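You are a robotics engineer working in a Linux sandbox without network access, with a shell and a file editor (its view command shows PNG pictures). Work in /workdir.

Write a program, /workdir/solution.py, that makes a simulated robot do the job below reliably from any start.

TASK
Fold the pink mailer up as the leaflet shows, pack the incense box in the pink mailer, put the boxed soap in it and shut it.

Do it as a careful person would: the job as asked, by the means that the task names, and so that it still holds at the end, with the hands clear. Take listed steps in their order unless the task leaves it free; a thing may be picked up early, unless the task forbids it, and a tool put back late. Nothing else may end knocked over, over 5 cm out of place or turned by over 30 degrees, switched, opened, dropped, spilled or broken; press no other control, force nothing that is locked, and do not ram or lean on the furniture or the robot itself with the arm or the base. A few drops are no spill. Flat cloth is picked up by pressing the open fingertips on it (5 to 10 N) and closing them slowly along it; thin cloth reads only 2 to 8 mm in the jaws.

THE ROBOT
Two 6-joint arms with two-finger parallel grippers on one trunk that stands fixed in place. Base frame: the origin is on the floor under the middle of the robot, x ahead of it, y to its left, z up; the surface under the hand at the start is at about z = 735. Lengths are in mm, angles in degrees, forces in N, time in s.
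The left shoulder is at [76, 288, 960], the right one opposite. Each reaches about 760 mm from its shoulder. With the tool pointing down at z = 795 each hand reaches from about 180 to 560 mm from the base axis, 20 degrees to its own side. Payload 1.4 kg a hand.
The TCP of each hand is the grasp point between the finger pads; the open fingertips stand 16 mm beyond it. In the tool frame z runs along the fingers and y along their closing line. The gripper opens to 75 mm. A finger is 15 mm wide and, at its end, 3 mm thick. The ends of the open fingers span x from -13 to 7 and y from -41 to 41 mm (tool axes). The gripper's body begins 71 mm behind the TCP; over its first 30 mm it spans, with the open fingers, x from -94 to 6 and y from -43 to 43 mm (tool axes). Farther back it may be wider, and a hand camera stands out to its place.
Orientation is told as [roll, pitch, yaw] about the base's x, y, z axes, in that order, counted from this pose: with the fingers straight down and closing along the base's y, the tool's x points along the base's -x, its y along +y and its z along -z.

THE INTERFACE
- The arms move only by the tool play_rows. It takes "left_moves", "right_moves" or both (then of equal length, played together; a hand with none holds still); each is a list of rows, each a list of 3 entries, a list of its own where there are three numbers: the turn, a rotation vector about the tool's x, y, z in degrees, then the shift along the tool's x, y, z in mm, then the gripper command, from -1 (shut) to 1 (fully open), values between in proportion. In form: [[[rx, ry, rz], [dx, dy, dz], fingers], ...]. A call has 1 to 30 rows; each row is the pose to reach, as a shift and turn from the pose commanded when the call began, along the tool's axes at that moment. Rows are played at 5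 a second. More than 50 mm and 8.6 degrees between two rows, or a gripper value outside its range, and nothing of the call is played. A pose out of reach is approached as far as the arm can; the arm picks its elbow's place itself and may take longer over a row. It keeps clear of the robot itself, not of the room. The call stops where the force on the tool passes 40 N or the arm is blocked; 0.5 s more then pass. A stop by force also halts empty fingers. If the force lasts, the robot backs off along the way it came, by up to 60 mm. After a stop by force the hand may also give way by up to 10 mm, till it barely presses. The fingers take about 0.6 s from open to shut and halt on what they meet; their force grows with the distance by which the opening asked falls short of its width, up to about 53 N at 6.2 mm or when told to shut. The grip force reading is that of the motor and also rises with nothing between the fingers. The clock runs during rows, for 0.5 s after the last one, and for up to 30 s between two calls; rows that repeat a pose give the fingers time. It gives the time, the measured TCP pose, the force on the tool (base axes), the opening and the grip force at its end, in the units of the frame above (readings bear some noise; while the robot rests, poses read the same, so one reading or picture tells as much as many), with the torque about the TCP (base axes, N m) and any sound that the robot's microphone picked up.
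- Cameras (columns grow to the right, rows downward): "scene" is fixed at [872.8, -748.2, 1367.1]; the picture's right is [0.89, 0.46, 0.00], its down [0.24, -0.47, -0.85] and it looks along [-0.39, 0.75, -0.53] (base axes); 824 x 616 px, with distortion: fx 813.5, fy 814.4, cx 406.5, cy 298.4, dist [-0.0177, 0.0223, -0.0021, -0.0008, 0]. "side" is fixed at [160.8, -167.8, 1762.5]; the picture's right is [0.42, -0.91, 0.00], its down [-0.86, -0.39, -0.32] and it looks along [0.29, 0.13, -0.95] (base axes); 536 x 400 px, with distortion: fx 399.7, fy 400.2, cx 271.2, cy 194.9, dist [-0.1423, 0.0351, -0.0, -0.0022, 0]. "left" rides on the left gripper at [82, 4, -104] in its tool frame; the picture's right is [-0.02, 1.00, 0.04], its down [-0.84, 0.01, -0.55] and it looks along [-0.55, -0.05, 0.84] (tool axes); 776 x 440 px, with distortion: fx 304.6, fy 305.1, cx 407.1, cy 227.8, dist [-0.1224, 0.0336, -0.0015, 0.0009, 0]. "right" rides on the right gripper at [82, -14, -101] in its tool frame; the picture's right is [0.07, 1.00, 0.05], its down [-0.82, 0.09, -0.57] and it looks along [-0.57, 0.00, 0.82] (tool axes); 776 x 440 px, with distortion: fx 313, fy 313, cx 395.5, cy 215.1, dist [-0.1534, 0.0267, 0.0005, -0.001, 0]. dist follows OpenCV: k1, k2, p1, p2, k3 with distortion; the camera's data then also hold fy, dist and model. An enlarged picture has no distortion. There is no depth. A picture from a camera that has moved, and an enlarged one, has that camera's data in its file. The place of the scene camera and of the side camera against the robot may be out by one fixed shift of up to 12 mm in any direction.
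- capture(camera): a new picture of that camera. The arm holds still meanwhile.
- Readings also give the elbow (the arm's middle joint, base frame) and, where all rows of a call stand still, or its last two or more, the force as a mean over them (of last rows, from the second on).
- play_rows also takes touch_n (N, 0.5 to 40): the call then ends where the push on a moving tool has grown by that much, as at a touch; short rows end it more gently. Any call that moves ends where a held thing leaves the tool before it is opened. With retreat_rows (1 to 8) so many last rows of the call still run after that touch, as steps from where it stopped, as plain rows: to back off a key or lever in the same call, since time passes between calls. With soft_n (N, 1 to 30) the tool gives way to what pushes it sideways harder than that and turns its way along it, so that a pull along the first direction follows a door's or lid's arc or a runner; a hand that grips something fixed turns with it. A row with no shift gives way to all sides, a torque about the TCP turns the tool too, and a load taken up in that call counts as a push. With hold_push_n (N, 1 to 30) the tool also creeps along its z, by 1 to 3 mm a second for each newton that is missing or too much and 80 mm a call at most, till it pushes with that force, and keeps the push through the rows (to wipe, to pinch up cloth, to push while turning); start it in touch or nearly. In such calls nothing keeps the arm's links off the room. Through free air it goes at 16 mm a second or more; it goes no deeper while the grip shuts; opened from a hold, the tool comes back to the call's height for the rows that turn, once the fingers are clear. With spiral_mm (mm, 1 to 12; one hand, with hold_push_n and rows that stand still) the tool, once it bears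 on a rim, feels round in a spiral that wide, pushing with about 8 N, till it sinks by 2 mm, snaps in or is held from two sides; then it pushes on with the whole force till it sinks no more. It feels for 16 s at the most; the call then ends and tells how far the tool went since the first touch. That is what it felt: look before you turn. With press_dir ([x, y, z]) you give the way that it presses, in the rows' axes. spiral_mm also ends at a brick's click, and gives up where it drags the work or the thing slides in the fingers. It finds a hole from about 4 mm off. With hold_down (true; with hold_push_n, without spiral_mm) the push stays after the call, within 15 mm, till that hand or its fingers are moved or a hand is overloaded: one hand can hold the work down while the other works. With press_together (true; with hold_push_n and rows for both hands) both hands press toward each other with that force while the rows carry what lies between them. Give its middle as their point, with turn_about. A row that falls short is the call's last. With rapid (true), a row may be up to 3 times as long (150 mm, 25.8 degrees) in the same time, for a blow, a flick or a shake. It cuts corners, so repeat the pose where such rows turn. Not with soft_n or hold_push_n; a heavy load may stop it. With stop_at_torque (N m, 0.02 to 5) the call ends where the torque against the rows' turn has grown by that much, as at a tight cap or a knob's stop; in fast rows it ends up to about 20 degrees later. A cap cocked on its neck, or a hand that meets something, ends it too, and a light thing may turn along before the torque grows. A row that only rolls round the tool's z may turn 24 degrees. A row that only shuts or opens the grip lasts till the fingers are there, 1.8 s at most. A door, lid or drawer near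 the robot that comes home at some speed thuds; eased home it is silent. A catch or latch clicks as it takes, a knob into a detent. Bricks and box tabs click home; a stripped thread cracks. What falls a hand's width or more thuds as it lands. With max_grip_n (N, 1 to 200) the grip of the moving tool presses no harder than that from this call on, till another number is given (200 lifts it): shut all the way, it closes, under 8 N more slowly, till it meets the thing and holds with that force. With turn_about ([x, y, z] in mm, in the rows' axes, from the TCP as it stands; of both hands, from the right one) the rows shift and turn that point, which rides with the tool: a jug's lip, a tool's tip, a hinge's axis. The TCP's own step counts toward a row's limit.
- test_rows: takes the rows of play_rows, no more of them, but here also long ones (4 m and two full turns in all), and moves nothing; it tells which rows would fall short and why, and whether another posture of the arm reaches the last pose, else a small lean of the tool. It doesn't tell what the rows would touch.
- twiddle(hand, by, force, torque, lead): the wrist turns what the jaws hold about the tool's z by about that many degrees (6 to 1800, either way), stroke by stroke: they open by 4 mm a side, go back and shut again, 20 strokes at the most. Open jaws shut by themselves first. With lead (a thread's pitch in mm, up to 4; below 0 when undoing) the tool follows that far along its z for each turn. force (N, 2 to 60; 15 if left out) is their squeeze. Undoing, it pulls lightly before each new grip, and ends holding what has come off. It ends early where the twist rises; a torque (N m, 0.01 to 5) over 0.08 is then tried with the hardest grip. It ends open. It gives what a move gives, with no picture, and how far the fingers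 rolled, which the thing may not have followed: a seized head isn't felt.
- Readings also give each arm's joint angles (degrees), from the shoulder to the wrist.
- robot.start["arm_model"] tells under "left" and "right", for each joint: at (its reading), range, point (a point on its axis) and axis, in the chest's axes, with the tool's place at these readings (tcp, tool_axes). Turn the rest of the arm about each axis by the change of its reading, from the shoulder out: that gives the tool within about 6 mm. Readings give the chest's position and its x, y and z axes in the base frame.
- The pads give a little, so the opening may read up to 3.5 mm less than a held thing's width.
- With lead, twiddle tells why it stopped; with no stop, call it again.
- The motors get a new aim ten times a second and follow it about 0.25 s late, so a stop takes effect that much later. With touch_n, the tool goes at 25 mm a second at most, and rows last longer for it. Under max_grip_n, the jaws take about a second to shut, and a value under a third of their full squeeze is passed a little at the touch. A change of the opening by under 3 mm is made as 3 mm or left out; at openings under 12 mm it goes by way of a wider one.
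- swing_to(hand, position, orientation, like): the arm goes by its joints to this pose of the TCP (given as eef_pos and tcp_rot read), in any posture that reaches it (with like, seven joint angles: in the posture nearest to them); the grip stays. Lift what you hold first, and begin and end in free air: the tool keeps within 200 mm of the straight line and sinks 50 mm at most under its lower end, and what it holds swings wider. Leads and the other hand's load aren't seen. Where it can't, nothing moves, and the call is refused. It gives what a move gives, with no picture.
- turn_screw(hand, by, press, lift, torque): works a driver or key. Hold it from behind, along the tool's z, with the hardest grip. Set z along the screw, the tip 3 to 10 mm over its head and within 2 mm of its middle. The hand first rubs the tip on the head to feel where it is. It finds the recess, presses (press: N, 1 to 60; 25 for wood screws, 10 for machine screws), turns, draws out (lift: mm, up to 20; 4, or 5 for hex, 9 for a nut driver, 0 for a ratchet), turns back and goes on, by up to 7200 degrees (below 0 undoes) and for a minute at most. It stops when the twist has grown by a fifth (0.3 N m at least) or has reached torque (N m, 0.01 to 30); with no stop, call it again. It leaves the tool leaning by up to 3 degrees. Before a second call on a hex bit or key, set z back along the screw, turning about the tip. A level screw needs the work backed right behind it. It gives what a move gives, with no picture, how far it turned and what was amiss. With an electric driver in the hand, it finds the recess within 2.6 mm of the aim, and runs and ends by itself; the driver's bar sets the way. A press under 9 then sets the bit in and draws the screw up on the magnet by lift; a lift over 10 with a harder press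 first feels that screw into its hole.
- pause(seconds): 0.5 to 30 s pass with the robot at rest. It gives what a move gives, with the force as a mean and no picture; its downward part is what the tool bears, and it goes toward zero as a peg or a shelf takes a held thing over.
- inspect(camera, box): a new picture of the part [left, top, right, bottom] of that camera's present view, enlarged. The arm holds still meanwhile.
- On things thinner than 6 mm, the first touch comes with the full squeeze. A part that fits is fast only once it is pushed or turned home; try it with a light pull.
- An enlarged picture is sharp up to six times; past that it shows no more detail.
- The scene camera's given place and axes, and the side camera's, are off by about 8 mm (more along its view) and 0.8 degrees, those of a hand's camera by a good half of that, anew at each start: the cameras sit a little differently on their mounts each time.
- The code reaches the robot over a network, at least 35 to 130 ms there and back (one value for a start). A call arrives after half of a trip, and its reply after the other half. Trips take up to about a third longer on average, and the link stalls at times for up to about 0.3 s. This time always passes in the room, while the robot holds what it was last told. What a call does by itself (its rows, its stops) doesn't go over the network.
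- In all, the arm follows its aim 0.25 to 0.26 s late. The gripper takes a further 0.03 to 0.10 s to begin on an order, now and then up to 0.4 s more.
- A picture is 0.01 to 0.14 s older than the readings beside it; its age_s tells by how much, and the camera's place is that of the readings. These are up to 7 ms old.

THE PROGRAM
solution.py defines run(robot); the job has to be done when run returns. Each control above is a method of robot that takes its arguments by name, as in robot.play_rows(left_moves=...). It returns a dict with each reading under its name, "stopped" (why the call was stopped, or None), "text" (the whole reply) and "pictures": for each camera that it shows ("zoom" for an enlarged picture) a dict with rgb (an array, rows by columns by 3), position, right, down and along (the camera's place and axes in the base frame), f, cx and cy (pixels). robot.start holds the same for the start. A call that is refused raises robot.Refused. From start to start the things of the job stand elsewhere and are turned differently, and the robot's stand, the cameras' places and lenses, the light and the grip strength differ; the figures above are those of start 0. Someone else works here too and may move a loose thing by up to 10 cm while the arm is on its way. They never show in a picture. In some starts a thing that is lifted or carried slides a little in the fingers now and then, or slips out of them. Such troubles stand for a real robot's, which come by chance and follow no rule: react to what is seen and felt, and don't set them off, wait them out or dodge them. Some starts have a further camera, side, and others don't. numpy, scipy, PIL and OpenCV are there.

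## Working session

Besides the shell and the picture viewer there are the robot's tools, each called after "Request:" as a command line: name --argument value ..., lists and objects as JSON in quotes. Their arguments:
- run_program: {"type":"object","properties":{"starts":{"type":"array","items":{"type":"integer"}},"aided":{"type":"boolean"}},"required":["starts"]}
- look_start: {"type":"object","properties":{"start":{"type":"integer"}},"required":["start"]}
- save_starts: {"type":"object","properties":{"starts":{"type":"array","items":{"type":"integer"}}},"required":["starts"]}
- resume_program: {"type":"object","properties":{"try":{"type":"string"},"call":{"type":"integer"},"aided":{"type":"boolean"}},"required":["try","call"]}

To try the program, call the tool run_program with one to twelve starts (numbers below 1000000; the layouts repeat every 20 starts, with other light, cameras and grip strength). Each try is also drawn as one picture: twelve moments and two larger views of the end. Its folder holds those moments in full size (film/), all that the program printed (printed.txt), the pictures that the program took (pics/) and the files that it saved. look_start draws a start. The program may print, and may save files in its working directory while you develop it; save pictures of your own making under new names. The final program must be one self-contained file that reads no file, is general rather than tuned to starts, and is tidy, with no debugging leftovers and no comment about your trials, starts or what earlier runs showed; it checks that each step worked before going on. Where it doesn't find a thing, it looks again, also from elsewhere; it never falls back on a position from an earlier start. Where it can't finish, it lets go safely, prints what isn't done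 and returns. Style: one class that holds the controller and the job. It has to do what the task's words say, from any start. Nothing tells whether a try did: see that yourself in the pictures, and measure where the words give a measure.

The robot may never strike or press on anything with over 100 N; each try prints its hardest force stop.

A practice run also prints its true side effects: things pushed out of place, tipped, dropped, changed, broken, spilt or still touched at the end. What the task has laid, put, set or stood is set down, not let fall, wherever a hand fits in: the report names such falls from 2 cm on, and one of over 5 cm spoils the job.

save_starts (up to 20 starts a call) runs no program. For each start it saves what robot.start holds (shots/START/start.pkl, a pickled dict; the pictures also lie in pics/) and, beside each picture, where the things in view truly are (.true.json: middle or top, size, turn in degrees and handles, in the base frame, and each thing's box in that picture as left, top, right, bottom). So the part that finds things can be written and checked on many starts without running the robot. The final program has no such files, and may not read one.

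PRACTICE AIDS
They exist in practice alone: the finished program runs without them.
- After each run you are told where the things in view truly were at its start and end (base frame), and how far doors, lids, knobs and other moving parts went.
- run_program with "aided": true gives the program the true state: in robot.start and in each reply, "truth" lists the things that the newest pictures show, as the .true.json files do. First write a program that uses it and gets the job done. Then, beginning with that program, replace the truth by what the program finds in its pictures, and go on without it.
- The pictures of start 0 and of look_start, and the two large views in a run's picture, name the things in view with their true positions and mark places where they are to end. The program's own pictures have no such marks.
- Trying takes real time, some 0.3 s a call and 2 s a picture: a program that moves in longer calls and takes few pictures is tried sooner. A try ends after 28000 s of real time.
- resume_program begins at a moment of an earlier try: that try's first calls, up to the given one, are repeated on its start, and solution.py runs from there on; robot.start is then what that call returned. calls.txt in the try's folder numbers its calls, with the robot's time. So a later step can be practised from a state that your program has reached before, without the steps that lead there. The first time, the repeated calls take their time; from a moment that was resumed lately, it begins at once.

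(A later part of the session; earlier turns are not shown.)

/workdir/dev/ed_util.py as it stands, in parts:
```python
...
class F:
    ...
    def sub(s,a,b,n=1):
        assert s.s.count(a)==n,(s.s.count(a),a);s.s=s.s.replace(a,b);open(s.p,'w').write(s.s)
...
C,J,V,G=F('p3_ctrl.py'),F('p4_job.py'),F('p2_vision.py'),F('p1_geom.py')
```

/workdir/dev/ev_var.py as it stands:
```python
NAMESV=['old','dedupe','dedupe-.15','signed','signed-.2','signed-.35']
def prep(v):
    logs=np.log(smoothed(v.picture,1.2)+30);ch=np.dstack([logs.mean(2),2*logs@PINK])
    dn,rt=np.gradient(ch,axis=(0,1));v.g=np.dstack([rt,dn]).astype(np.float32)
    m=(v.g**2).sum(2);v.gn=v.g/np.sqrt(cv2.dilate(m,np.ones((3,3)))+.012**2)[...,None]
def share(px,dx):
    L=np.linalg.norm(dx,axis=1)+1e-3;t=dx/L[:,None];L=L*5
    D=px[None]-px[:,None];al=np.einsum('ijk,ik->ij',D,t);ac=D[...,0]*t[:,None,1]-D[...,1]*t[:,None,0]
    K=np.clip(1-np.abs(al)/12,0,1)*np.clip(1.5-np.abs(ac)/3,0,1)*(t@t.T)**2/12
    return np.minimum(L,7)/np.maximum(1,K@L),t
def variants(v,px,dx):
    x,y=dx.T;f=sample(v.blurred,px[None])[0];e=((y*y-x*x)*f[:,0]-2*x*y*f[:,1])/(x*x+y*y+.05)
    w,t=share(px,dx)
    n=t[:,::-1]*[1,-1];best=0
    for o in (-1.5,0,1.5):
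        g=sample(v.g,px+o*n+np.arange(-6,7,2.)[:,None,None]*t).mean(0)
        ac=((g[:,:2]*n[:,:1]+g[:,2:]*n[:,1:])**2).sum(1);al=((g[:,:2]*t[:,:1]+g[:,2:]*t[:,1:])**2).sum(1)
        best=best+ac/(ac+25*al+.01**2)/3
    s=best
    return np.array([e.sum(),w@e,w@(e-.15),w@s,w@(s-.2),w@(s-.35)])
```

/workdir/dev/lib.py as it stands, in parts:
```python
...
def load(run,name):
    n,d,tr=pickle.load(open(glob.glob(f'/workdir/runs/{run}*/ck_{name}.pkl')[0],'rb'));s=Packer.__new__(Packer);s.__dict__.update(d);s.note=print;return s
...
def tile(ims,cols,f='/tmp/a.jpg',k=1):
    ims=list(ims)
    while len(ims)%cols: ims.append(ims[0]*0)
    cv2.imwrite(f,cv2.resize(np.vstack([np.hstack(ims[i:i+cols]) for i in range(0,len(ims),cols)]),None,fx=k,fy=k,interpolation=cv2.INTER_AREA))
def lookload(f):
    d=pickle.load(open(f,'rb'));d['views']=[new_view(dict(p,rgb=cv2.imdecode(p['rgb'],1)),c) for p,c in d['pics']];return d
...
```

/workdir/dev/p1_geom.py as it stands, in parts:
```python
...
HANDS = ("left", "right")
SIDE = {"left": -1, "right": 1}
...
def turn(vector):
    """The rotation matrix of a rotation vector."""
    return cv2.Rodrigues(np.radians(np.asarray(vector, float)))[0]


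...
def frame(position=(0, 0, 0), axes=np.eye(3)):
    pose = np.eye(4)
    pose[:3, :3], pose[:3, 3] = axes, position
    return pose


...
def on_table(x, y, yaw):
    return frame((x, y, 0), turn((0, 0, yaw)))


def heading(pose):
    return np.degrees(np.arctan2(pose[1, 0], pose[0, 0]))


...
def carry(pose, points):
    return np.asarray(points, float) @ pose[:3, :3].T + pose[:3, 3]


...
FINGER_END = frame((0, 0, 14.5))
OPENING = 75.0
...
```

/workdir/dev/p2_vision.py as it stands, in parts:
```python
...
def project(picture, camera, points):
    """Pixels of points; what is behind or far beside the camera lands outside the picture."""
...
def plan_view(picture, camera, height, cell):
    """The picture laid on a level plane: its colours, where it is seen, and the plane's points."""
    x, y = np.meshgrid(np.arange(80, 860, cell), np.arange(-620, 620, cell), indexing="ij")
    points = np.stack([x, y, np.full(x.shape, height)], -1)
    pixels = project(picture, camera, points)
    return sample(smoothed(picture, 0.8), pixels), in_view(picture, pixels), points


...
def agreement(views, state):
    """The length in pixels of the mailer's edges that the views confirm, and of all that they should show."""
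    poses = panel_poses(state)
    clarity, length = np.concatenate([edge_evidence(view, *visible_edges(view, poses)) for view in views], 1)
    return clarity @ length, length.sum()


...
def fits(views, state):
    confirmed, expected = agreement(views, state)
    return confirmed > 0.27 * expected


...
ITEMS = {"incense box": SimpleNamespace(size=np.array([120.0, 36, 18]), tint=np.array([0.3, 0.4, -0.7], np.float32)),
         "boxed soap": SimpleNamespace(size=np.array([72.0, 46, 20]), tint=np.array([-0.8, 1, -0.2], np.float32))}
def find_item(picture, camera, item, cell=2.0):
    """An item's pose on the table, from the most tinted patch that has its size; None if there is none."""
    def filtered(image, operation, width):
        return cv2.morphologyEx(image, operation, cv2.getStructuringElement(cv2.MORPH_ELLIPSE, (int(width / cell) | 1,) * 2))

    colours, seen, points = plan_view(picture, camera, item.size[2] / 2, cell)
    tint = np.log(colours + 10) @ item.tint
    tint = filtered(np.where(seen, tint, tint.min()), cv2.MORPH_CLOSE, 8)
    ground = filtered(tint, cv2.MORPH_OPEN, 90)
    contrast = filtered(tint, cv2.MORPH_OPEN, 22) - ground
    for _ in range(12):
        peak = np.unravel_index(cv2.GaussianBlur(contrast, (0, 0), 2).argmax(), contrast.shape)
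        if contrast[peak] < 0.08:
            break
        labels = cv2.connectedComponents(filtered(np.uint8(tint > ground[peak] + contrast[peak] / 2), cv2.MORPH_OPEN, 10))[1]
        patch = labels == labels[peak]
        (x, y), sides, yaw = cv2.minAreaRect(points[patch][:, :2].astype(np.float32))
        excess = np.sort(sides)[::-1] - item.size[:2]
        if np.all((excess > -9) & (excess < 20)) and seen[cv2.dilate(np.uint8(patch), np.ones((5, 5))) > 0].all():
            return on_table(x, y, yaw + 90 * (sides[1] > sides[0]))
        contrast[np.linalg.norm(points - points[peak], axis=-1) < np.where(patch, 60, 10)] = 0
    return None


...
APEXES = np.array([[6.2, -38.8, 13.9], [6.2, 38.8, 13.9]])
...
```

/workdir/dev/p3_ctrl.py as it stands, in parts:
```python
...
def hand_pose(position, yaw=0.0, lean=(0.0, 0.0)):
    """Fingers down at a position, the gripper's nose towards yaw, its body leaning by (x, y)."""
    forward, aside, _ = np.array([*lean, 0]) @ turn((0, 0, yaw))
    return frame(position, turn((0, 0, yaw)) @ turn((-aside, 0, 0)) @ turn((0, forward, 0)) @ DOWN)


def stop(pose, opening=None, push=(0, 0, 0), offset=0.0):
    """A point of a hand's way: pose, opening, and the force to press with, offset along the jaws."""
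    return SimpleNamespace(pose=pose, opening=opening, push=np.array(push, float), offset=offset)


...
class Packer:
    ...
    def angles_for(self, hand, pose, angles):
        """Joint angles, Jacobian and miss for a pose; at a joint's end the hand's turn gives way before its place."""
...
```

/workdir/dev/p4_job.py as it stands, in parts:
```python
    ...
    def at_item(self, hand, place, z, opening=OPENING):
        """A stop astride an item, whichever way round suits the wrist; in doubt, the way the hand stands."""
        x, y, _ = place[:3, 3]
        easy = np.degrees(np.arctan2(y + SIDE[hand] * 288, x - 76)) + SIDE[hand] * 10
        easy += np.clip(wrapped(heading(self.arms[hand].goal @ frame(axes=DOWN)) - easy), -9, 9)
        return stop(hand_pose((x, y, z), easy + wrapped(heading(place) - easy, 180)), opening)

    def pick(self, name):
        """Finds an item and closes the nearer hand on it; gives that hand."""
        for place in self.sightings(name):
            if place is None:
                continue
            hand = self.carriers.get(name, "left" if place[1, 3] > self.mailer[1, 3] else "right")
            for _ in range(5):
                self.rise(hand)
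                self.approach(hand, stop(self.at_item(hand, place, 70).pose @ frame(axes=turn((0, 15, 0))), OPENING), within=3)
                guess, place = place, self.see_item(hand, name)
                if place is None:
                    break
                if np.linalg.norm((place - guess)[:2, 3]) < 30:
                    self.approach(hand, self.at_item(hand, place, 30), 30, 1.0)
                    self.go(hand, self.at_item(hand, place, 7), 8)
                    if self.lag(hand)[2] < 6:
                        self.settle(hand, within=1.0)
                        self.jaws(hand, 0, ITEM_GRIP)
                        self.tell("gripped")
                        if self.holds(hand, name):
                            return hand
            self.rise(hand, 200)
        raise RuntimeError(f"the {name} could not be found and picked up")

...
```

View /tmp/a.jpg

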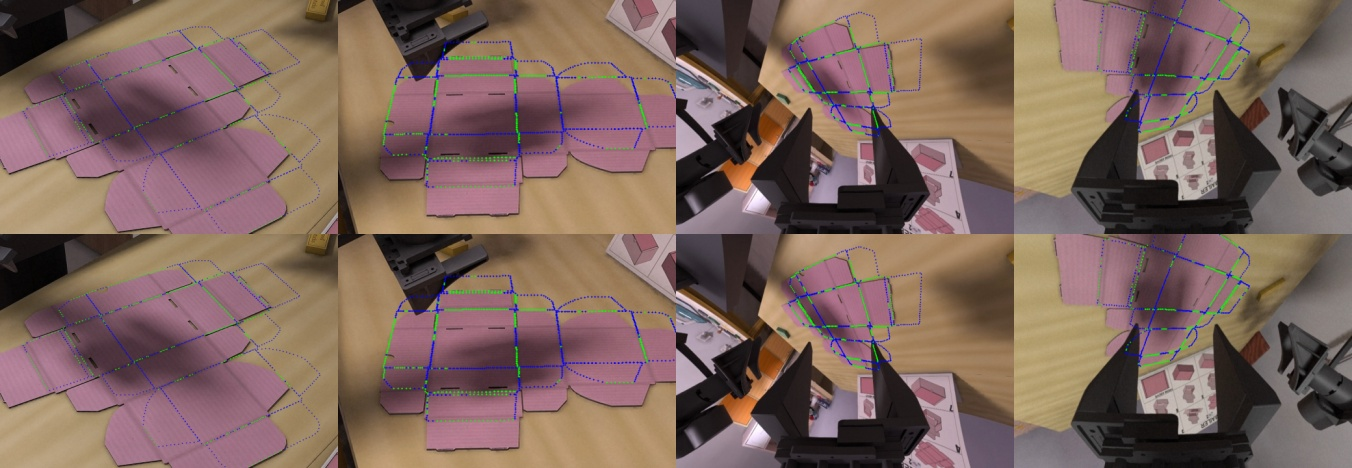

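```bash
cd /workdir; cat dev/lib.py; cat dev/ev2.py; cat dev/dry.py | head -120; cat dev/d.sh; cat dev/ed_util.py; nproc
```

```text
import glob,pickle
exec(''.join(open(f).read() for f in sorted(glob.glob('/workdir/dev/p[0-9]*.py'))));exec(open('/workdir/dev/shapes.py').read())
np.set_printoptions(precision=1,suppress=True,linewidth=200)
def load(run,name):
    n,d,tr=pickle.load(open(glob.glob(f'/workdir/runs/{run}*/ck_{name}.pkl')[0],'rb'));s=Packer.__new__(Packer);s.__dict__.update(d);s.note=print;return s
def _pc(p):
    g=np.stack(np.meshgrid(np.arange(-228,228,4.),np.arange(-122,294,4.)),-1).reshape(-1,2);o=p.outline[:,:2].astype(np.float32)
    g=g[np.all((g>=o.min(0))&(g<=o.max(0)),1)];g=[q for q in g if cv2.pointPolygonTest(o,tuple(q),False)>=0]
    for a,b in zip(o,np.roll(o,1,0)): g+=list(np.linspace(a,b,int(np.linalg.norm(a-b)/3)+2))
    return np.c_[np.array(g),np.full(len(g),1.5)]
PC={k:_pc(p) for k,p in PANELS.items()}
def check(s,folds,lim=25,**pts):
    qs={h:s.arms[h].angles for h in HANDS};ws={h:s.arms[h].opening for h in HANDS};o=[]
    for h,p in pts.items():
        qs[h]=s.angles_for(h,p.pose,qs[h])[0];ws[h]=p.opening;m=np.linalg.norm(difference(p.pose,s.true_chain(h,qs[h])[0]))
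        o.append('%s q%s%s'%(h[0].upper(),qs[h].round().astype(int),' MISS %.0f'%m if m>1 else ''))
        A=arm_cloud(s,h,qs[h],ws[h],True);T=cKDTree(A)
        if A[:,2].min()<lim:o.append('table %.0f %s'%(A[:,2].min(),NAMES[A[:,2].argmin()]))
        for k,v in PC.items():
            d,j=T.query(carry(s.mailer@panel_pose(k,folds),v),distance_upper_bound=lim);i=d.argmin()
            if d[i]<lim:o.append('%s %.0f %s'%(k,d[i],NAMES[j[i]]))
    c=clearance(s,qs,ws)
    if len(pts)>1 and c[0]<45:o.append('ARMS %.0f %s'%c[:2])
    if c[2]<55:o.append('SHELF %.0f'%c[2])
    return ' | '.join(o)
TN={'front wall':'front','back wall':'back','lid':'lid','tuck flap':'tuck'}
for _s in HANDS:
    for _a,_b in (('front ear','front ear'),('back ear','back ear'),('outer wall','outer'),('wall top','top'),('inner wall','inner'),('lid wing','wing')): TN[_s+' '+_a]=_s+' '+_b
def snapload(f):
    d=pickle.load(open(f,'rb'));d['pic']['rgb']=cv2.imread(f[:-3]+'png')[:,:,::-1];return d
def true_state(T,off=(0,0,0)):
    m=T['pink mailer'];return dict({b:T['pink mailer '+a]['now'] for a,b in TN.items() if 'pink mailer '+a in T},x=m['centre'][0]+off[0],y=m['centre'][1]+off[1],yaw=m['yaw']+off[2])
def overlay(v,st):
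    im=v.picture['rgb'][:,:,::-1].copy();P,T=visible_edges(v,panel_poses(st));sc=edge_evidence(v,P,T)[0]
    for p,c in zip(project(v.picture,v.camera,P),sc):
        if abs(p).max()<3000: cv2.circle(im,tuple(int(round(x)) for x in p),1,(0,255,0) if c>.3 else (255,0,0),-1)
    return im
def tile(ims,cols,f='/tmp/a.jpg',k=1):
    ims=list(ims)
    while len(ims)%cols: ims.append(ims[0]*0)
    cv2.imwrite(f,cv2.resize(np.vstack([np.hstack(ims[i:i+cols]) for i in range(0,len(ims),cols)]),None,fx=k,fy=k,interpolation=cv2.INTER_AREA))
def lookload(f):
    d=pickle.load(open(f,'rb'));d['views']=[new_view(dict(p,rgb=cv2.imdecode(p['rgb'],1)),c) for p,c in d['pics']];return d
def quality(v,st,names=None):
    P,T,N=visible_edges(v,panel_poses(st));k=in_view(v.picture,project(v.picture,v.camera,P))
    if names: k&=np.isin(N,names)
    return edge_scores(v,v.sharp,P,T)[k].sum()/max(1,k.sum())
# ev2.py glob stride: refits saved looks with the present vision code
exec(open('/workdir/dev/lib.py').read())
import sys,time
from multiprocessing import Pool
cv2.setNumThreads(1)
def one(f):
    d=lookload(f);t0=time.time();r=fit_mailer(d['views'],d['state'],d['spans'],d['reach']);c,e=agreement(d['views'],r)
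    c2=e2=1
    return f[14:-4],{k:(wrapped(r[k]-d['true'].get(k,np.nan)),wrapped(d['fit'][k]-d['true'].get(k,np.nan)),r[k]) for k in('x','y','yaw',*d['spans'])},c/e,time.time()-t0,c2/e2
fs=[f for f in sorted(glob.glob('/workdir/runs/'+sys.argv[1]+'*/look*.pkl')) if not(f[14:25] in('066_start30','066_start32','066_start39') and int(f[-7:-4])>42)][::int(sys.argv[2])]
R=Pool(2).map(one,fs);E={}
for f,e,q,t,q2 in R:
    b={k:'%.0f(%+.0f)'%(v[2],v[0]) for k,v in e.items() if abs(v[0])>(3 if k in('x','y','yaw') else 5)}
    if b: print(f,b,'q%.2f'%q)
    for k,v in e.items(): E.setdefault(k.replace('left ','').replace('right ',''),[]).append(v[:2])
for k,v in E.items(): v=np.array(v);print(k,len(v),'median',np.nanmedian(v,0),'p80 abs new/old',np.nanpercentile(abs(v),80,0),'p97',np.nanpercentile(abs(v),97,0))
print('q',(100*np.percentile([r[2] for r in R],[0,2,10,50,90])).round(),'wrong',(100*np.percentile([r[4] for r in R],[10,50,90,100])).round(),'time',np.mean([r[3] for r in R]))
import sys,os,inspect as insp
os.chdir('/tmp');src=open('/workdir/solution.py').read();exec(compile(src,'/workdir/solution.py','exec'));exec(open('/workdir/dev/shapes.py').read())
n,d,tr=pickle.loads(zlib.decompress(base64.b64decode(STATE)))
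LIM=float(sys.argv[1]) if len(sys.argv)>1 else 22
CL=float(sys.argv[2]) if len(sys.argv)>2 else 10
def _pc(p):
    g=np.stack(np.meshgrid(np.arange(-228,228,4.),np.arange(-122,294,4.)),-1).reshape(-1,2);o=p.outline[:,:2].astype(np.float32)
    g=g[np.all((g>=o.min(0))&(g<=o.max(0)),1)];g=[q for q in g if cv2.pointPolygonTest(o,tuple(q),False)>=0]
    for a,b in zip(o,np.roll(o,1,0)): g+=list(np.linspace(a,b,int(np.linalg.norm(a-b)/3)+2))
    return np.c_[np.array(g),np.full(len(g),1.5)]
PC={k:_pc(p) for k,p in PANELS.items()};PN=np.concatenate([[k]*len(v) for k,v in PC.items()])
share_inside=lambda *a:1
class Dry(Dev):
    dry=True;rows=0;calls=0
    def note(s,*a):pass
    def tell(s,*a):pass
    def mark(s,*a):pass
    def snap(s,*a,**k):pass
    def settle(s,*a,**k):pass
    def capture(s,*a,**k):pass
    def width(s,h):return max(2.6,s.arms[h].opening+(10 if 50<s.arms[h].opening<57 else 0)-(11 if insp.stack()[1].function=="take_front" else 0))
    def look(s,*a,**k): pass
    def fork_front(s,h,k):
        Packer.fork_front(s,h,k);s.folds['front']=7 if s.folds['front']<3 else 30
    def anchor(s):pass
    def lag(s,h): return np.zeros(3)
    def on_panel(s,hand,name,folds,*a,**k):
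        r=Packer.on_panel(s,hand,name,folds,*a,**k);r.folds={(f if f in PANELS else hand+' '+f):v for f,v in folds.items()};r.touch=name;return r
    def command_for(s,h,pt):
        r=Packer.command_for(s,h,pt);a=s.arms[h]
        s.tr[h].append((a.aim,a.angles,a.opening,difference(pt.pose,s.true_chain(h,a.angles)[0])));return r
    def read_angles(s,h): return s.arms[h].angles
    def move(s,speed=30.,grip=None,**ways):
        ways={h:w if isinstance(w,list) else [w] for h,w in ways.items()};s.W={};s.calls+=1;K=max(map(len,ways.values()))
        s.f1=dict(s.folds,**s.held)
        for k in range(K):
            leg={h:w[min(k,len(w)-1)] for h,w in ways.items()};s.f0=s.f1;s.held={};s.k='%d/%d'%(k,K);s.touch=getattr(s,'lt','#');s.lt='#'
            for p in leg.values():
                if hasattr(p,'folds'): s.held=p.folds;s.touch=s.lt=p.touch
            s.f1=dict(s.folds,**s.held);Packer.move(s,speed,**leg)
        o=['%s %.0f %s'%(k,*v) for k,v in s.W.items()]
        if o:
            fr=[f for f in insp.stack()[1:] if f.function!='go' and 'solution' in f.filename]
            print('<'.join('%s:%d'%(f.function,f.lineno) for f in fr[:4 if any(k in s.W for k in ("shelf","arms")) else 2]),'::',' | '.join(o))
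        return True
    def worst(s,k,v,lim,t):
        if v<lim and v<s.W.get(k,(1e9,))[0]: s.W[k]=(v,t+' @'+s.k)
    def play(s,cmds,*a,**kw):
        N=max(map(len,s.tr.values()));s.rows+=N
        for i in range(N):
            T={h:s.tr[h][i] if s.tr[h] else (s.arms[h].aim,s.arms[h].angles,s.arms[h].opening,np.zeros(6)) for h in HANDS}
            for k in (0,1):
                c=clearance(s,{h:T[h][k] for h in HANDS},{h:T[h][2] for h in HANDS});s.worst('shelf',c[2],48,'row %d of %d %s'%(i,N,np.r_[s.mailer[:2,3],heading(s.mailer)]));s.worst('arms',c[0],LIM,c[1])
            t=(i+1)/N;f={k:s.f0.get(k,0)*(1-t)+t*v for k,v in s.f1.items()}
            C=np.concatenate([carry(s.mailer@panel_pose(k,f),v) for k,v in PC.items()]);up=C[:,2]>6
            for h in HANDS:
                _t=chain(s.arms[h].model,T[h][0])[0];s.worst('shifted '+h,(_t-off_the_trunk(_t))[0,3],-.5,'z%d'%s.true_chain(h,T[h][1])[0][2,3])
                s.worst('ik '+h,-np.linalg.norm(T[h][3]),-3,str(T[h][1].round()))
                A=arm_cloud(s,h,T[h][1],T[h][2],True);near=np.char.startswith(NAMES,'f')&(NAMES!='fore')&(np.concatenate(list(CLOUDS.values()))[:,2]>-32)
                s.worst('table '+h,A[~near,2].min(),CL,NAMES[~near][A[~near,2].argmin()])
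                for m,c in ((~near,up),(near,up&~np.char.endswith(PN,s.touch))):
                    if c.any():
                        dd,j=cKDTree(C[c],balanced_tree=False).query(A[m],distance_upper_bound=CL);k=dd.argmin()
                        if dd[k]<CL: s.worst(h[0].upper()+'~'+PN[c][j[k]],dd[k],CL,NAMES[m][k])
        s.tr={h:[] for h in HANDS}
        return True
if os.path.exists('/workdir/dev/dry_extra.py'): exec(open('/workdir/dev/dry_extra.py').read())
s=Dry.__new__(Dry);s.folds={};s.held={};s.__dict__.update(d);s.robot=SimpleNamespace(truth=tr,fresh=set(tr),n=0,pause=lambda **k:s.reading,Refused=OSError);s.tr={h:[] for h in HANDS}
for a in s.arms.values(): a.__dict__.setdefault('asked',a.opening);a.__dict__.setdefault('mount',np.zeros(3))
s.folds={**dict.fromkeys(PANELS,0.),**s.folds};s.__dict__.setdefault('places',{})
experiment(s);print('dry: rows',s.rows,'calls',s.calls)
python3 dev/dry.py $1 $2| sed -E 's/[LR]~(front|(left|right) (front|back) ear) [0-9]+ f. @[0-9/]+( \| )?//g' | grep -v ':: $' | cut -c1-230
import re
class F:
    def __init__(s,p): s.p='/workdir/dev/'+p;s.s=open(s.p).read()
    def sub(s,a,b,n=1):
        assert s.s.count(a)==n,(s.s.count(a),a);s.s=s.s.replace(a,b);open(s.p,'w').write(s.s)
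    def func(s,name,new):
        m=re.search(r'    def %s\(self.*?(?=\n    def |\n    # ---|\Z)'%name,s.s,re.S);assert m,name
        s.s=s.s[:m.start()]+(new.strip('\n')+'\n'+s.s[m.end():] if new else s.s[m.end()+1:]);open(s.p,'w').write(s.s)
C,J,V,G=F('p3_ctrl.py'),F('p4_job.py'),F('p2_vision.py'),F('p1_geom.py')
2
```

```bash
cd /workdir; cat > /tmp/q.py <<'E'
exec(open('/workdir/dev/lib.py').read())
from multiprocessing import Pool
cv2.setNumThreads(1)
def one(f):
    d=lookload(f);c,e=agreement(d['views'],d['fit']);r=d['fit'];t=d['true']
    stage=0 if r['back']<30 else 1 if r['right outer']<30 else 2 if r['left outer']<30 else 3 if r['lid']<30 else 4
    err=np.hypot(r['x']-t['x'],r['y']-t['y'])
    return f[14:-4],stage,c/e,err,len(d['views'])
R=Pool(2).map(one,sorted(glob.glob('/workdir/runs/06[78]*/look*.pkl')))
for st in range(5):
    q=np.array([r[2] for r in R if r[1]==st and r[3]<10]);print(st,len(q),(100*np.percentile(q,[0,2,10,25,50,90])).round())
print([(r[0],r[1],round(r[2],2),round(r[3])) for r in R if r[3]>=8])
s=load('068_start72','fail1');a=s.arms['left'];print(a.angles,a.model.range.T,a.goal[:3,3])
q=a.angles
for z in (0,25,50,75,100):
    q,_,m=s.angles_for('left',frame((0,0,z))@a.goal,q);print(z,q,m)
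E
python3 /tmp/q.py; sed -n 10,30p runs/068_start67/log.txt | cut -c1-250; cat dev/ev3.py
```

```text
0 174 [29. 32. 38. 45. 48. 53.]
1 171 [32. 34. 38. 41. 44. 50.]
2 19 [40. 40. 40. 43. 45. 47.]
3 296 [31. 37. 42. 46. 49. 55.]
4 36 [36. 43. 49. 51. 54. 66.]
[('067_start41/look078', 3, np.float64(0.31), 26), ('067_start41/look082', 4, np.float64(0.14), 191), ('067_start41/look083', 3, np.float64(0.38), 12), ('067_start47/look003', 0, np.float64(0.27), 14), ('067_start47/look004', 0, np.float64(0.27), 14), ('067_start47/look007', 0, np.float64(0.27), 14), ('067_start47/look008', 0, np.float64(0.27), 14), ('067_start47/look011', 0, np.float64(0.26), 14), ('067_start47/look012', 0, np.float64(0.26), 14), ('068_start72/look012', 0, np.float64(0.28), 60), ('068_start72/look013', 0, np.float64(0.28), 60), ('068_start72/look014', 0, np.float64(0.26), 67)]
[ 47.9  83.7  18.1  82.2  91.7 -27. ] [[-148.  -88.    2.  -88.    2. -118.]
 [ 173.  118.  175.   88.  178.  118.]] [397.5 -35.9   3.7]
0 [ 47.9  83.7  18.1  82.2  91.7 -27. ] 0.0
25 [ 47.8  80.8  18.   85.   91.  -29.4] 1.4340596961150267
50 [ 48.   78.1  18.   85.   93.6 -19.9] 5.7140611525911
75 [ 47.8  75.2  18.   85.   94.4 -14.8] 12.571421050339804
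100 [48.  72.3 18.  85.  96.8 -7.3] 18.96907039358162
item3 left incense box [ 2.1 -0.7 -0.3]
gripped | L -209.8,128.5,6.9 e -1.3,1.5,-0.1 F 0,-1,0 w35.0 g14
aside | L -223.1,192.0,6.9 e -1.9,1.5,0.9 F 0,1,1 w35.0 g13
aside1! | L -223.8,193.8,111.0 e -2.5,3.3,1.0 F 0,-0,-1 w75.1 g0
== mark aside1 call 77 t 84.0
item5 left boxed soap [-176.8  532.     4.8]
  ! 82 play_rows {'left hand out of reach, approached as far as the arm can': "row 1 (row 1: the arm would meet the robot's body; short by 4.0 mm a
FAILED moving the boxed soap aside :: a pose is out of reach [('set_aside', 994), ('pick', 959), ('approach', 882), ('go', 690)]
fail! | L -178.4,-61.0,95.3 e -0.1,0.9,0.0 F -1,0,-0 w75.1 g0
== mark fail1 call 86 t 90.5
look8 x 366(+0) y 134(+0) yaw -54(+0)
item9 left boxed soap None
item10 right boxed soap None
item11 scene boxed soap [-1.4  0.8  0.3]
item12 right boxed soap [0.4 3.  0. ]
gripped | L -72.3,-61.4,171.2 e 10.7,16.3,1.2 F 0,-0,-0 w75.1 g0 | R 355.5,-229.9,7.3 e -0.7,0.1,0.3 F -0,1,1 w45.9 g10
aside | R 466.4,-311.3,7.2 e -0.1,-1.7,1.2 F 0,-0,0 w45.9 g10
aside2! | R 467.3,-311.3,108.6 e 0.8,-1.6,-1.4 F 1,0,-1 w74.8 g0
== mark aside2 call 123 t 134.5
look14 x 366(+0) y 134(+0) yaw -54(+0)
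dragged [385, 57, 744] y-51 t0 | L 88.3,-27.4,3.7 e 0.2,-4.2,2.7 F -3,0,12 w0.0 g44
exec(open('/workdir/dev/lib.py').read())
import sys,collections
R=collections.Counter()
for f in sorted(glob.glob('/workdir/runs/%s*/item*.pkl'%sys.argv[1])):
    d=pickle.load(open(f,'rb'));p,c=d['pics'][0];p=dict(p,rgb=cv2.imdecode(p['rgb'],1));t=d['true'];r=find_item(p,c,ITEMS[d['name']])
    if t is None: continue
    near=np.linalg.norm(c[:3,3]-[*t[:2],0])<270
    if r is None: k='none'
    else:
        e=np.r_[r[:2,3]-t[:2],wrapped(heading(r)-t[2],180)];k='ok' if np.abs(e).max()<(7 if near else 25) else 'BAD'
    R[d['name'][:3],bool(near),k]+=1
    if k=='BAD' or near and k=='none': print(f[14:],d['name'],near,k,e if r is not None else '')
print(sorted(R.items()))
```

```bash
cd /workdir; cat dev/dry_extra.py; cat > /tmp/q.py <<'E'
import json,glob
for i in range(20):
    T={}
    for f in glob.glob('shots/%d/pics/*.true.json'%i):
        j=json.load(open(f))
        for t in (j if isinstance(j,list) else j.get('things',j)): T[t['name']]=t
    print(i,[(n[:5],[int(v) for v in T[n]['centre'][:2]],int(T[n].get('yaw',0))) for n in T if not n.startswith('pink mailer ') and 'centre' in T[n]])
E
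python3 /tmp/q.py; cat > /tmp/r.py <<'E'
exec(open('/workdir/dev/lib.py').read())
d=pickle.load(open('runs/068_start67/item005.pkl','rb'));p,c=d['pics'][0];p=dict(p,rgb=cv2.imdecode(p['rgb'],1));r=find_item(p,c,ITEMS[d['name']]);print(r,d['true'])
im=p['rgb'][:,:,::-1].copy()
if r is not None: cv2.circle(im,tuple(project(p,c,r[:3,3]+(0,0,10)).astype(int)),8,(0,0,255),2)
cv2.imwrite('/tmp/a.jpg',im)
E
python3 /tmp/r.py
```

```text
def require(*a): pass
Dry.true_items=lambda s:0
Dry.see_item=lambda s,c,n:s.last_place
Dry.holds=lambda s,h,n:True
_sg=Packer.sightings
def _s(s,n):
    s.last_place=s.places.get(n,on_table(390,-SIDE[s.carriers[n]]*425,0)); return _sg(s,n)
Dry.sightings=_s
Dry.clicks=property(lambda s:2,lambda s,v:None)
0 [('pink ', [446, -60], -57), ('incen', [442, 280], -87), ('boxed', [454, -330], -90), ('press', [494, 53], -87)]
1 [('pink ', [478, -154], 17), ('incen', [417, 238], -85), ('boxed', [437, -365], -70)]
2 [('pink ', [379, -27], -107), ('incen', [482, 290], -96), ('boxed', [430, -348], -135)]
3 [('pink ', [442, -45], -100), ('incen', [416, 264], -84), ('boxed', [486, -333], -78)]
4 [('pink ', [447, 0], -72), ('incen', [484, 341], -95), ('boxed', [431, -298], -89)]
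5 [('pink ', [347, -70], -97), ('incen', [369, 258], -89), ('boxed', [347, -376], -104)]
6 [('pink ', [389, 15], -160), ('incen', [369, 328], -90), ('boxed', [381, -328], -95)]
7 [('pink ', [368, 136], -54), ('incen', [346, 380], -84), ('boxed', [391, -290], -99)]
8 [('pink ', [336, 33], -122), ('incen', [346, 387], -84), ('boxed', [401, -228], -91)]
9 [('pink ', [397, 51], -83), ('incen', [455, 391], -89), ('boxed', [444, -208], -87)]
10 [('pink ', [425, -64], -93), ('incen', [471, 269], -86), ('boxed', [488, -352], -84), ('teal ', [528, 40], 0), ('press', [530, 40], -86)]
11 [('pink ', [444, -37], -83), ('incen', [446, 297], -85), ('boxed', [520, -335], -106), ('teal ', [508, 82], 0), ('press', [510, 82], -85)]
12 [('pink ', [365, 64], -103), ('incen', [367, 382], -84), ('boxed', [402, -235], -83)]
13 [('pink ', [342, -26], -52), ('incen', [353, 299], -86), ('boxed', [364, -317], -99)]
14 [('pink ', [419, -46], -113), ('incen', [421, 310], -90), ('boxed', [439, -341], -99), ('press', [466, 69], -89)]
15 [('pink ', [411, 16], -57), ('incen', [421, 304], -88), ('boxed', [421, -314], -93)]
16 [('pink ', [362, 60], -120), ('incen', [335, 395], -86), ('boxed', [373, -213], -108)]
17 [('pink ', [416, 29], -66), ('incen', [439, 284], -85), ('boxed', [463, -330], -112)]
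18 [('pink ', [413, 149], -179), ('incen', [391, 364], -91), ('boxed', [388, -256], -45)]
19 [('pink ', [342, -27], -64), ('incen', [345, 297], -84), ('boxed', [402, -364], -55)]
[[  0.1  -1.    0.  211.2]
 [  1.    0.1   0.  233.2]
 [  0.    0.    1.    0. ]
 [  0.    0.    0.    1. ]] [ 389.1 -292.   -99. ]
```

View /tmp/a.jpg

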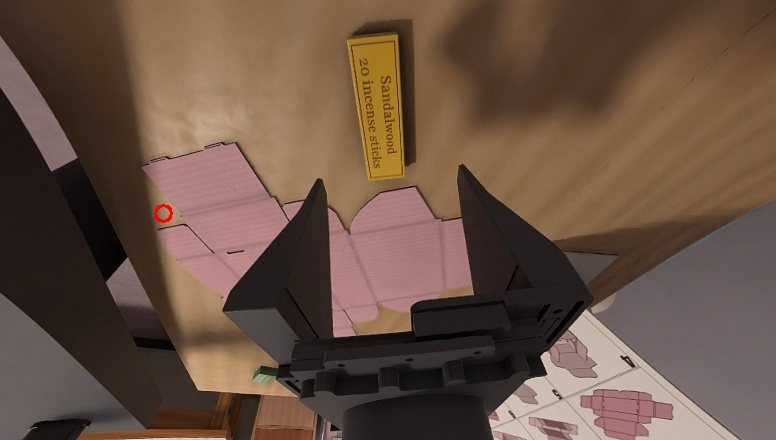

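```bash
cd /workdir; cat > /tmp/q.py <<'E'
exec(open('/workdir/dev/lib.py').read())
from multiprocessing import Pool
cv2.setNumThreads(1)
def one(f):
    d=pickle.load(open(f,'rb'));p,c=d['pics'][0];p=dict(p,rgb=cv2.imdecode(p['rgb'],1));t=d['true'];it=ITEMS[d['name']];r=find_item(p,c,it)
    if r is None or t is None: return None
    col,seen,pts=plan_view(p,c,10,2.);tint=np.log(col+10)@it.tint
    k=np.linalg.norm(pts[...,:2]-r[:2,3],axis=-1)<14
    mid=seen&(pts[...,0]>250)&(pts[...,0]<650)&(abs(pts[...,1])<500)
    return d['name'],np.linalg.norm(r[:2,3]-t[:2])<30,np.median(tint[k]),np.median(tint[k])-np.percentile(tint[seen],50),np.median(tint[k])-np.percentile(tint[mid],70),f[14:]
R=[r for r in Pool(2).map(one,sorted(glob.glob('/workdir/runs/06[678]*/item*.pkl'))) if r]
np.set_printoptions(precision=2)
for n in ITEMS:
    A=np.array([r[2:5] for r in R if r[0]==n and r[1]]);print(n,len(A));print(np.percentile(A,[0,3,10,50,100],axis=0).T)
for r in R:
    if not r[1]: print(r)
E
python3 /tmp/q.py
```

```text
incense box 95
[[0.48 0.53 0.67 0.81 1.15]
 [0.27 0.38 0.5  0.67 1.07]
 [0.23 0.33 0.46 0.61 0.97]]
boxed soap 109
[[0.04 0.12 0.19 0.23 0.36]
 [0.14 0.25 0.27 0.33 0.48]
 [0.13 0.24 0.25 0.31 0.47]]
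('boxed soap', np.False_, np.float32(-0.0030493336), np.float32(0.05654798), np.float32(0.0128431665), '067_start41/item005.pkl')
('boxed soap', np.False_, np.float32(-0.11535722), np.float32(0.0033372194), np.float32(-0.03659282), '068_start67/item005.pkl')
('incense box', np.False_, np.float32(0.20606184), np.float32(0.06521763), np.float32(0.018903866), '068_start69/item006.pkl')
```

```bash
cd /workdir; python3 dev/ev3.py '06[678]'; cat > /tmp/e.py <<'E'
exec(open('dev/ed_util.py').read())
V.sub("    ground = filtered(tint, cv2.MORPH_OPEN, 90)\n","    ground = np.maximum(filtered(tint, cv2.MORPH_OPEN, 90), np.median(tint[seen]))\n")
V.sub("    return confirmed > 0.27 * expected","    return confirmed > 0.36 * expected")
E
python3 /tmp/e.py; python3 dev/ev3.py '06[678]'; cat dev/ev1.py | head -30
```

```text
066_start20/item054.pkl boxed soap True none 
066_start23/item060.pkl boxed soap True BAD [ 7.3 -0.1  0.2]
066_start24/item052.pkl boxed soap True none 
066_start35/item045.pkl incense box True none 
066_start35/item050.pkl incense box True BAD [ 9.2 -4.9  0.3]
067_start41/item005.pkl boxed soap False BAD [250.9 364.8 -80.3]
067_start58/item004.pkl incense box True none 
068_start67/item005.pkl boxed soap False BAD [-177.9  525.2    1.4]
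068_start67/item010.pkl boxed soap True none 
068_start69/item005.pkl incense box True none 
068_start69/item006.pkl incense box False BAD [-34.  -67.1 -84.7]
068_start70/item003.pkl incense box True none 
068_start70/item046.pkl incense box True none 
068_start70/item048.pkl incense box True none 
[(('box', False, 'BAD'), 2), (('box', False, 'none'), 35), (('box', False, 'ok'), 44), (('box', True, 'BAD'), 1), (('box', True, 'none'), 3), (('box', True, 'ok'), 64), (('inc', False, 'BAD'), 1), (('inc', False, 'none'), 14), (('inc', False, 'ok'), 35), (('inc', True, 'BAD'), 1), (('inc', True, 'none'), 6), (('inc', True, 'ok'), 59)]
066_start35/item045.pkl incense box True none 
066_start35/item050.pkl incense box True BAD [ 9.1 -4.8  0.3]
067_start58/item004.pkl incense box True none 
068_start67/item010.pkl boxed soap True none 
068_start69/item005.pkl incense box True none 
068_start70/item003.pkl incense box True none 
068_start70/item046.pkl incense box True none 
068_start70/item048.pkl incense box True none 
[(('box', False, 'none'), 37), (('box', False, 'ok'), 44), (('box', True, 'none'), 1), (('box', True, 'ok'), 67), (('inc', False, 'none'), 14), (('inc', False, 'ok'), 36), (('inc', True, 'BAD'), 1), (('inc', True, 'none'), 6), (('inc', True, 'ok'), 59)]
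exec(open('/workdir/dev/lib.py').read())
import sys,os,collections
from multiprocessing import Pool
cv2.setNumThreads(1)
A=np.arange(-3,112,3.)
exec(open('/workdir/dev/ev_var.py').read())
def one(c):
    f,t,out=pickle.load(open(c,'rb'));d=lookload(f);V=d['views']
    for v in V: prep(v)
    res=[]
    for n,(true,rows) in out.items():
        S=np.array([sum(variants(v,r[:,:2],r[:,2:]) for v,r in zip(V,rs) if len(r)) for rs in rows])
        res.append((f[14:-4],n,true,S))
    return res
R=sum(Pool(2).map(one,sorted(glob.glob('/tmp/cache/*'))[::int(sys.argv[1])]),[])
pickle.dump(R,open('/tmp/ev.pkl','wb'))
T=collections.defaultdict(list)
for f,n,true,S in R:
    e=np.abs(A[S.argmax(0)]-true);near=np.abs(A-true)<5;far=np.abs(A-true)>12
    margin=(S[near].max(0)-S[far].max(0))/(S[far].std(0)+1e-6)
    T[n.replace('left ','').replace('right ','')+('0' if true<20 else '')].append(np.r_[e>5,e>12,margin])
k=len(NAMESV);print(' '*16,*['%14s'%n for n in NAMESV])
for n,v in sorted(T.items()):
    v=np.array(v);print('%-11s %4d'%(n,len(v)),*['%4d %3d %5.1f'%(v[:,i].sum(),v[:,k+i].sum(),np.percentile(v[:,2*k+i],15)) for i in range(k)])
```

```bash
cd /workdir; cat > /tmp/r.py <<'E'
exec(open('/workdir/dev/lib.py').read())
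I=[]
for f in '067_start58/item004 068_start69/item005 068_start70/item003 068_start70/item046 068_start70/item048 068_start67/item010'.split():
    d=pickle.load(open('runs/%s.pkl'%f,'rb'));p,c=d['pics'][0];I.append(cv2.imdecode(p['rgb'],1)[:,:,::-1]);print(f,d['true'])
tile(I,3,k=.6)
E
python3 /tmp/r.py; grep -h "^item\|^gripped" runs/068_start70/log.txt | cut -c1-100
```

```text
067_start58/item004 [399.6 434.7 -91. ]
068_start69/item005 [402.6 372.1 -87. ]
068_start70/item003 [464.  267.8 -86. ]
068_start70/item046 [389.  424.8 -60. ]
068_start70/item048 [389.  424.8 -60. ]
068_start67/item010 [ 389.1 -292.   -99. ]
item2 left incense box [ 0.4 -2.9 -0.2]
item3 left incense box None
item4 right incense box None
item5 scene incense box [1.7 1.3 0.2]
item6 left incense box [ 1.2 -1.   0.1]
gripped | L -334.3,25.8,3.0 e -0.1,-2.6,-4.0 F -0,1,-1 w35.3 g12
item8 left boxed soap None
item9 right boxed soap [ 0.2 -2.4  1.1]
item10 right boxed soap [-0.9 -3.9 -0.3]
gripped | R 286.3,77.1,5.2 e -1.6,-1.4,-1.8 F -0,-1,0 w45.7 g10
item46 left incense box None
item47 left incense box [ 0.7 -0.1 -0.3]
item48 left incense box None
item49 right incense box None
item50 scene incense box [-0.2  3.5 -0.3]
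item51 left incense box [ 1.7 -0.8 -0.1]
gripped [422, 2, 742] y-50 t0 F:90 | L -342.9,249.3,7.3 e -2.2,-1.7,0.3 F 0,0,0 w35.3 g11
item58 right boxed soap [-1.  -1.8  0. ]
gripped [425, 0, 742] y-130 t0 | R 342.2,248.3,3.7 e 2.5,-3.2,-3.3 F 0,0,0 w45.7 g11
```

View /tmp/a.jpg

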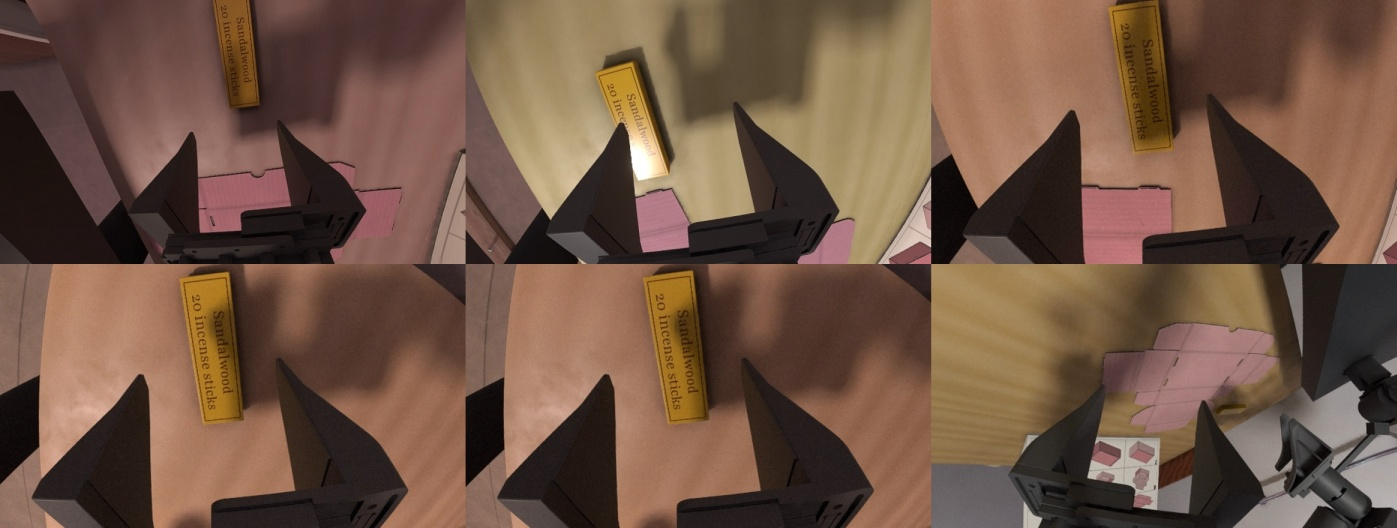

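```bash
cd /workdir; cat > /tmp/r.py <<'E'
exec(open('/workdir/dev/lib.py').read())
R=[]
for f in sorted(glob.glob('runs/06[678]*/ck_cal.pkl')):
    s=load(f.split('/')[1],'cal')
    for h in HANDS:
        c=s.arms[h].camera;L=s.lenses[h];o=[]
        for z,t,dx in [(70,15,0),(85,15,12),(80,20,0),(80,20,10)]:
            cam=hand_pose((-dx,0,z))@frame(axes=turn((0,t,0)))@c
            o+=list(project(L,cam,[[-60,0,18],[60,0,18]])[:,1])
        R.append([*c[:3,3],np.degrees(np.arcsin(-c[0,2])),L['f'],project(L,FINGER_END@c,APEXES)[:,1].mean(),*o])
print(np.percentile(R,[0,5,50,95,100],axis=0))
E
python3 /tmp/r.py
```

```text
[[  70.3  -14.  -128.9   32.5  243.7  139.2   -5.6  218.6   22.7  223.1    9.4  222.2   30.1  236.4]
 [  73.8  -11.7 -127.7   33.7  259.1  167.    33.6  233.5   60.2  237.2   47.   236.4   67.6  247. ]
 [  83.     0.9 -120.5   38.7  295.7  190.9   76.5  251.3   96.6  254.7   86.7  254.   102.4  265.4]
 [  90.3   13.1 -112.    42.   352.2  216.9  103.4  283.4  123.3  287.6  113.9  286.6  128.6  299.4]
 [  92.5   16.1 -110.6   42.8  396.4  224.8  118.2  296.3  135.   300.7  126.9  299.7  139.6  313.1]]
```

```bash
cd /workdir; cat > /tmp/e.py <<'E'
exec(open('dev/ed_util.py').read())
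J.sub("stop(self.at_item(hand, place, 70).pose @ frame(axes=turn((0, 15, 0))), OPENING)","stop(self.at_item(hand, place, 85).pose @ frame((12, 0, 0), turn((0, 15, 0))), OPENING)")
E
python3 /tmp/e.py
cat > /tmp/r.py <<'E'
exec(open('/workdir/dev/lib.py').read())
s=load('068_start72','cal');rng=np.random.default_rng(0)
def test(L,yw):
    rng=np.random.default_rng(0);W=[]
    for i in range(120):
        m=on_table(rng.uniform(330,485),rng.uniform(-155,155),rng.uniform(-190,20));m0=np.r_[m[:2,3],heading(m)];w=0
        for _ in range(4):
            shift = (290 + 62 * m[0, 0] ** 2, 0, 0) - carry(m, (0, -90, 0))
            if -18 < shift[0] < 12 and abs(shift[1]) < 45: break
            way = shift / np.linalg.norm(shift);shift = way * min(1.15 * np.linalg.norm(shift), 130)
            middle = carry(m, (0, 15, 1));hand = "left" if middle[1] + shift[1] / 2 > 0 else "right"
            spot = hand_pose(middle, SIDE[hand] * yw, 6 * way[:2]-(L,SIDE[hand]*L));q=s.arms[hand].angles
            for p in [frame((0,0,110))@spot,spot,frame(shift)@spot,frame(shift+(0,0,110))@spot]:
                q,_,ms=s.angles_for(hand,p,q);q,_,ms=s.angles_for(hand,p,q);w=max(w,ms)
            m=frame(.87*shift)@m
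        W.append(np.r_[m0,w])
    W=np.array(W);print(L,yw,(W[:,3]>14).sum(),(W[:,3]>3).sum(),W[W[:,3]>14][:6].round().tolist())
for L,yw in [(0,75),(8,75),(12,75),(16,75),(12,0)]: test(L,yw)
E
python3 /tmp/r.py
```

```text
0 75 3 13 [[474.0, -119.0, -37.0, 18.0], [482.0, 28.0, -123.0, 18.0], [380.0, 92.0, -143.0, 14.0]]
8 75 0 0 []
12 75 0 0 []
16 75 0 0 []
12 0 0 0 []
```

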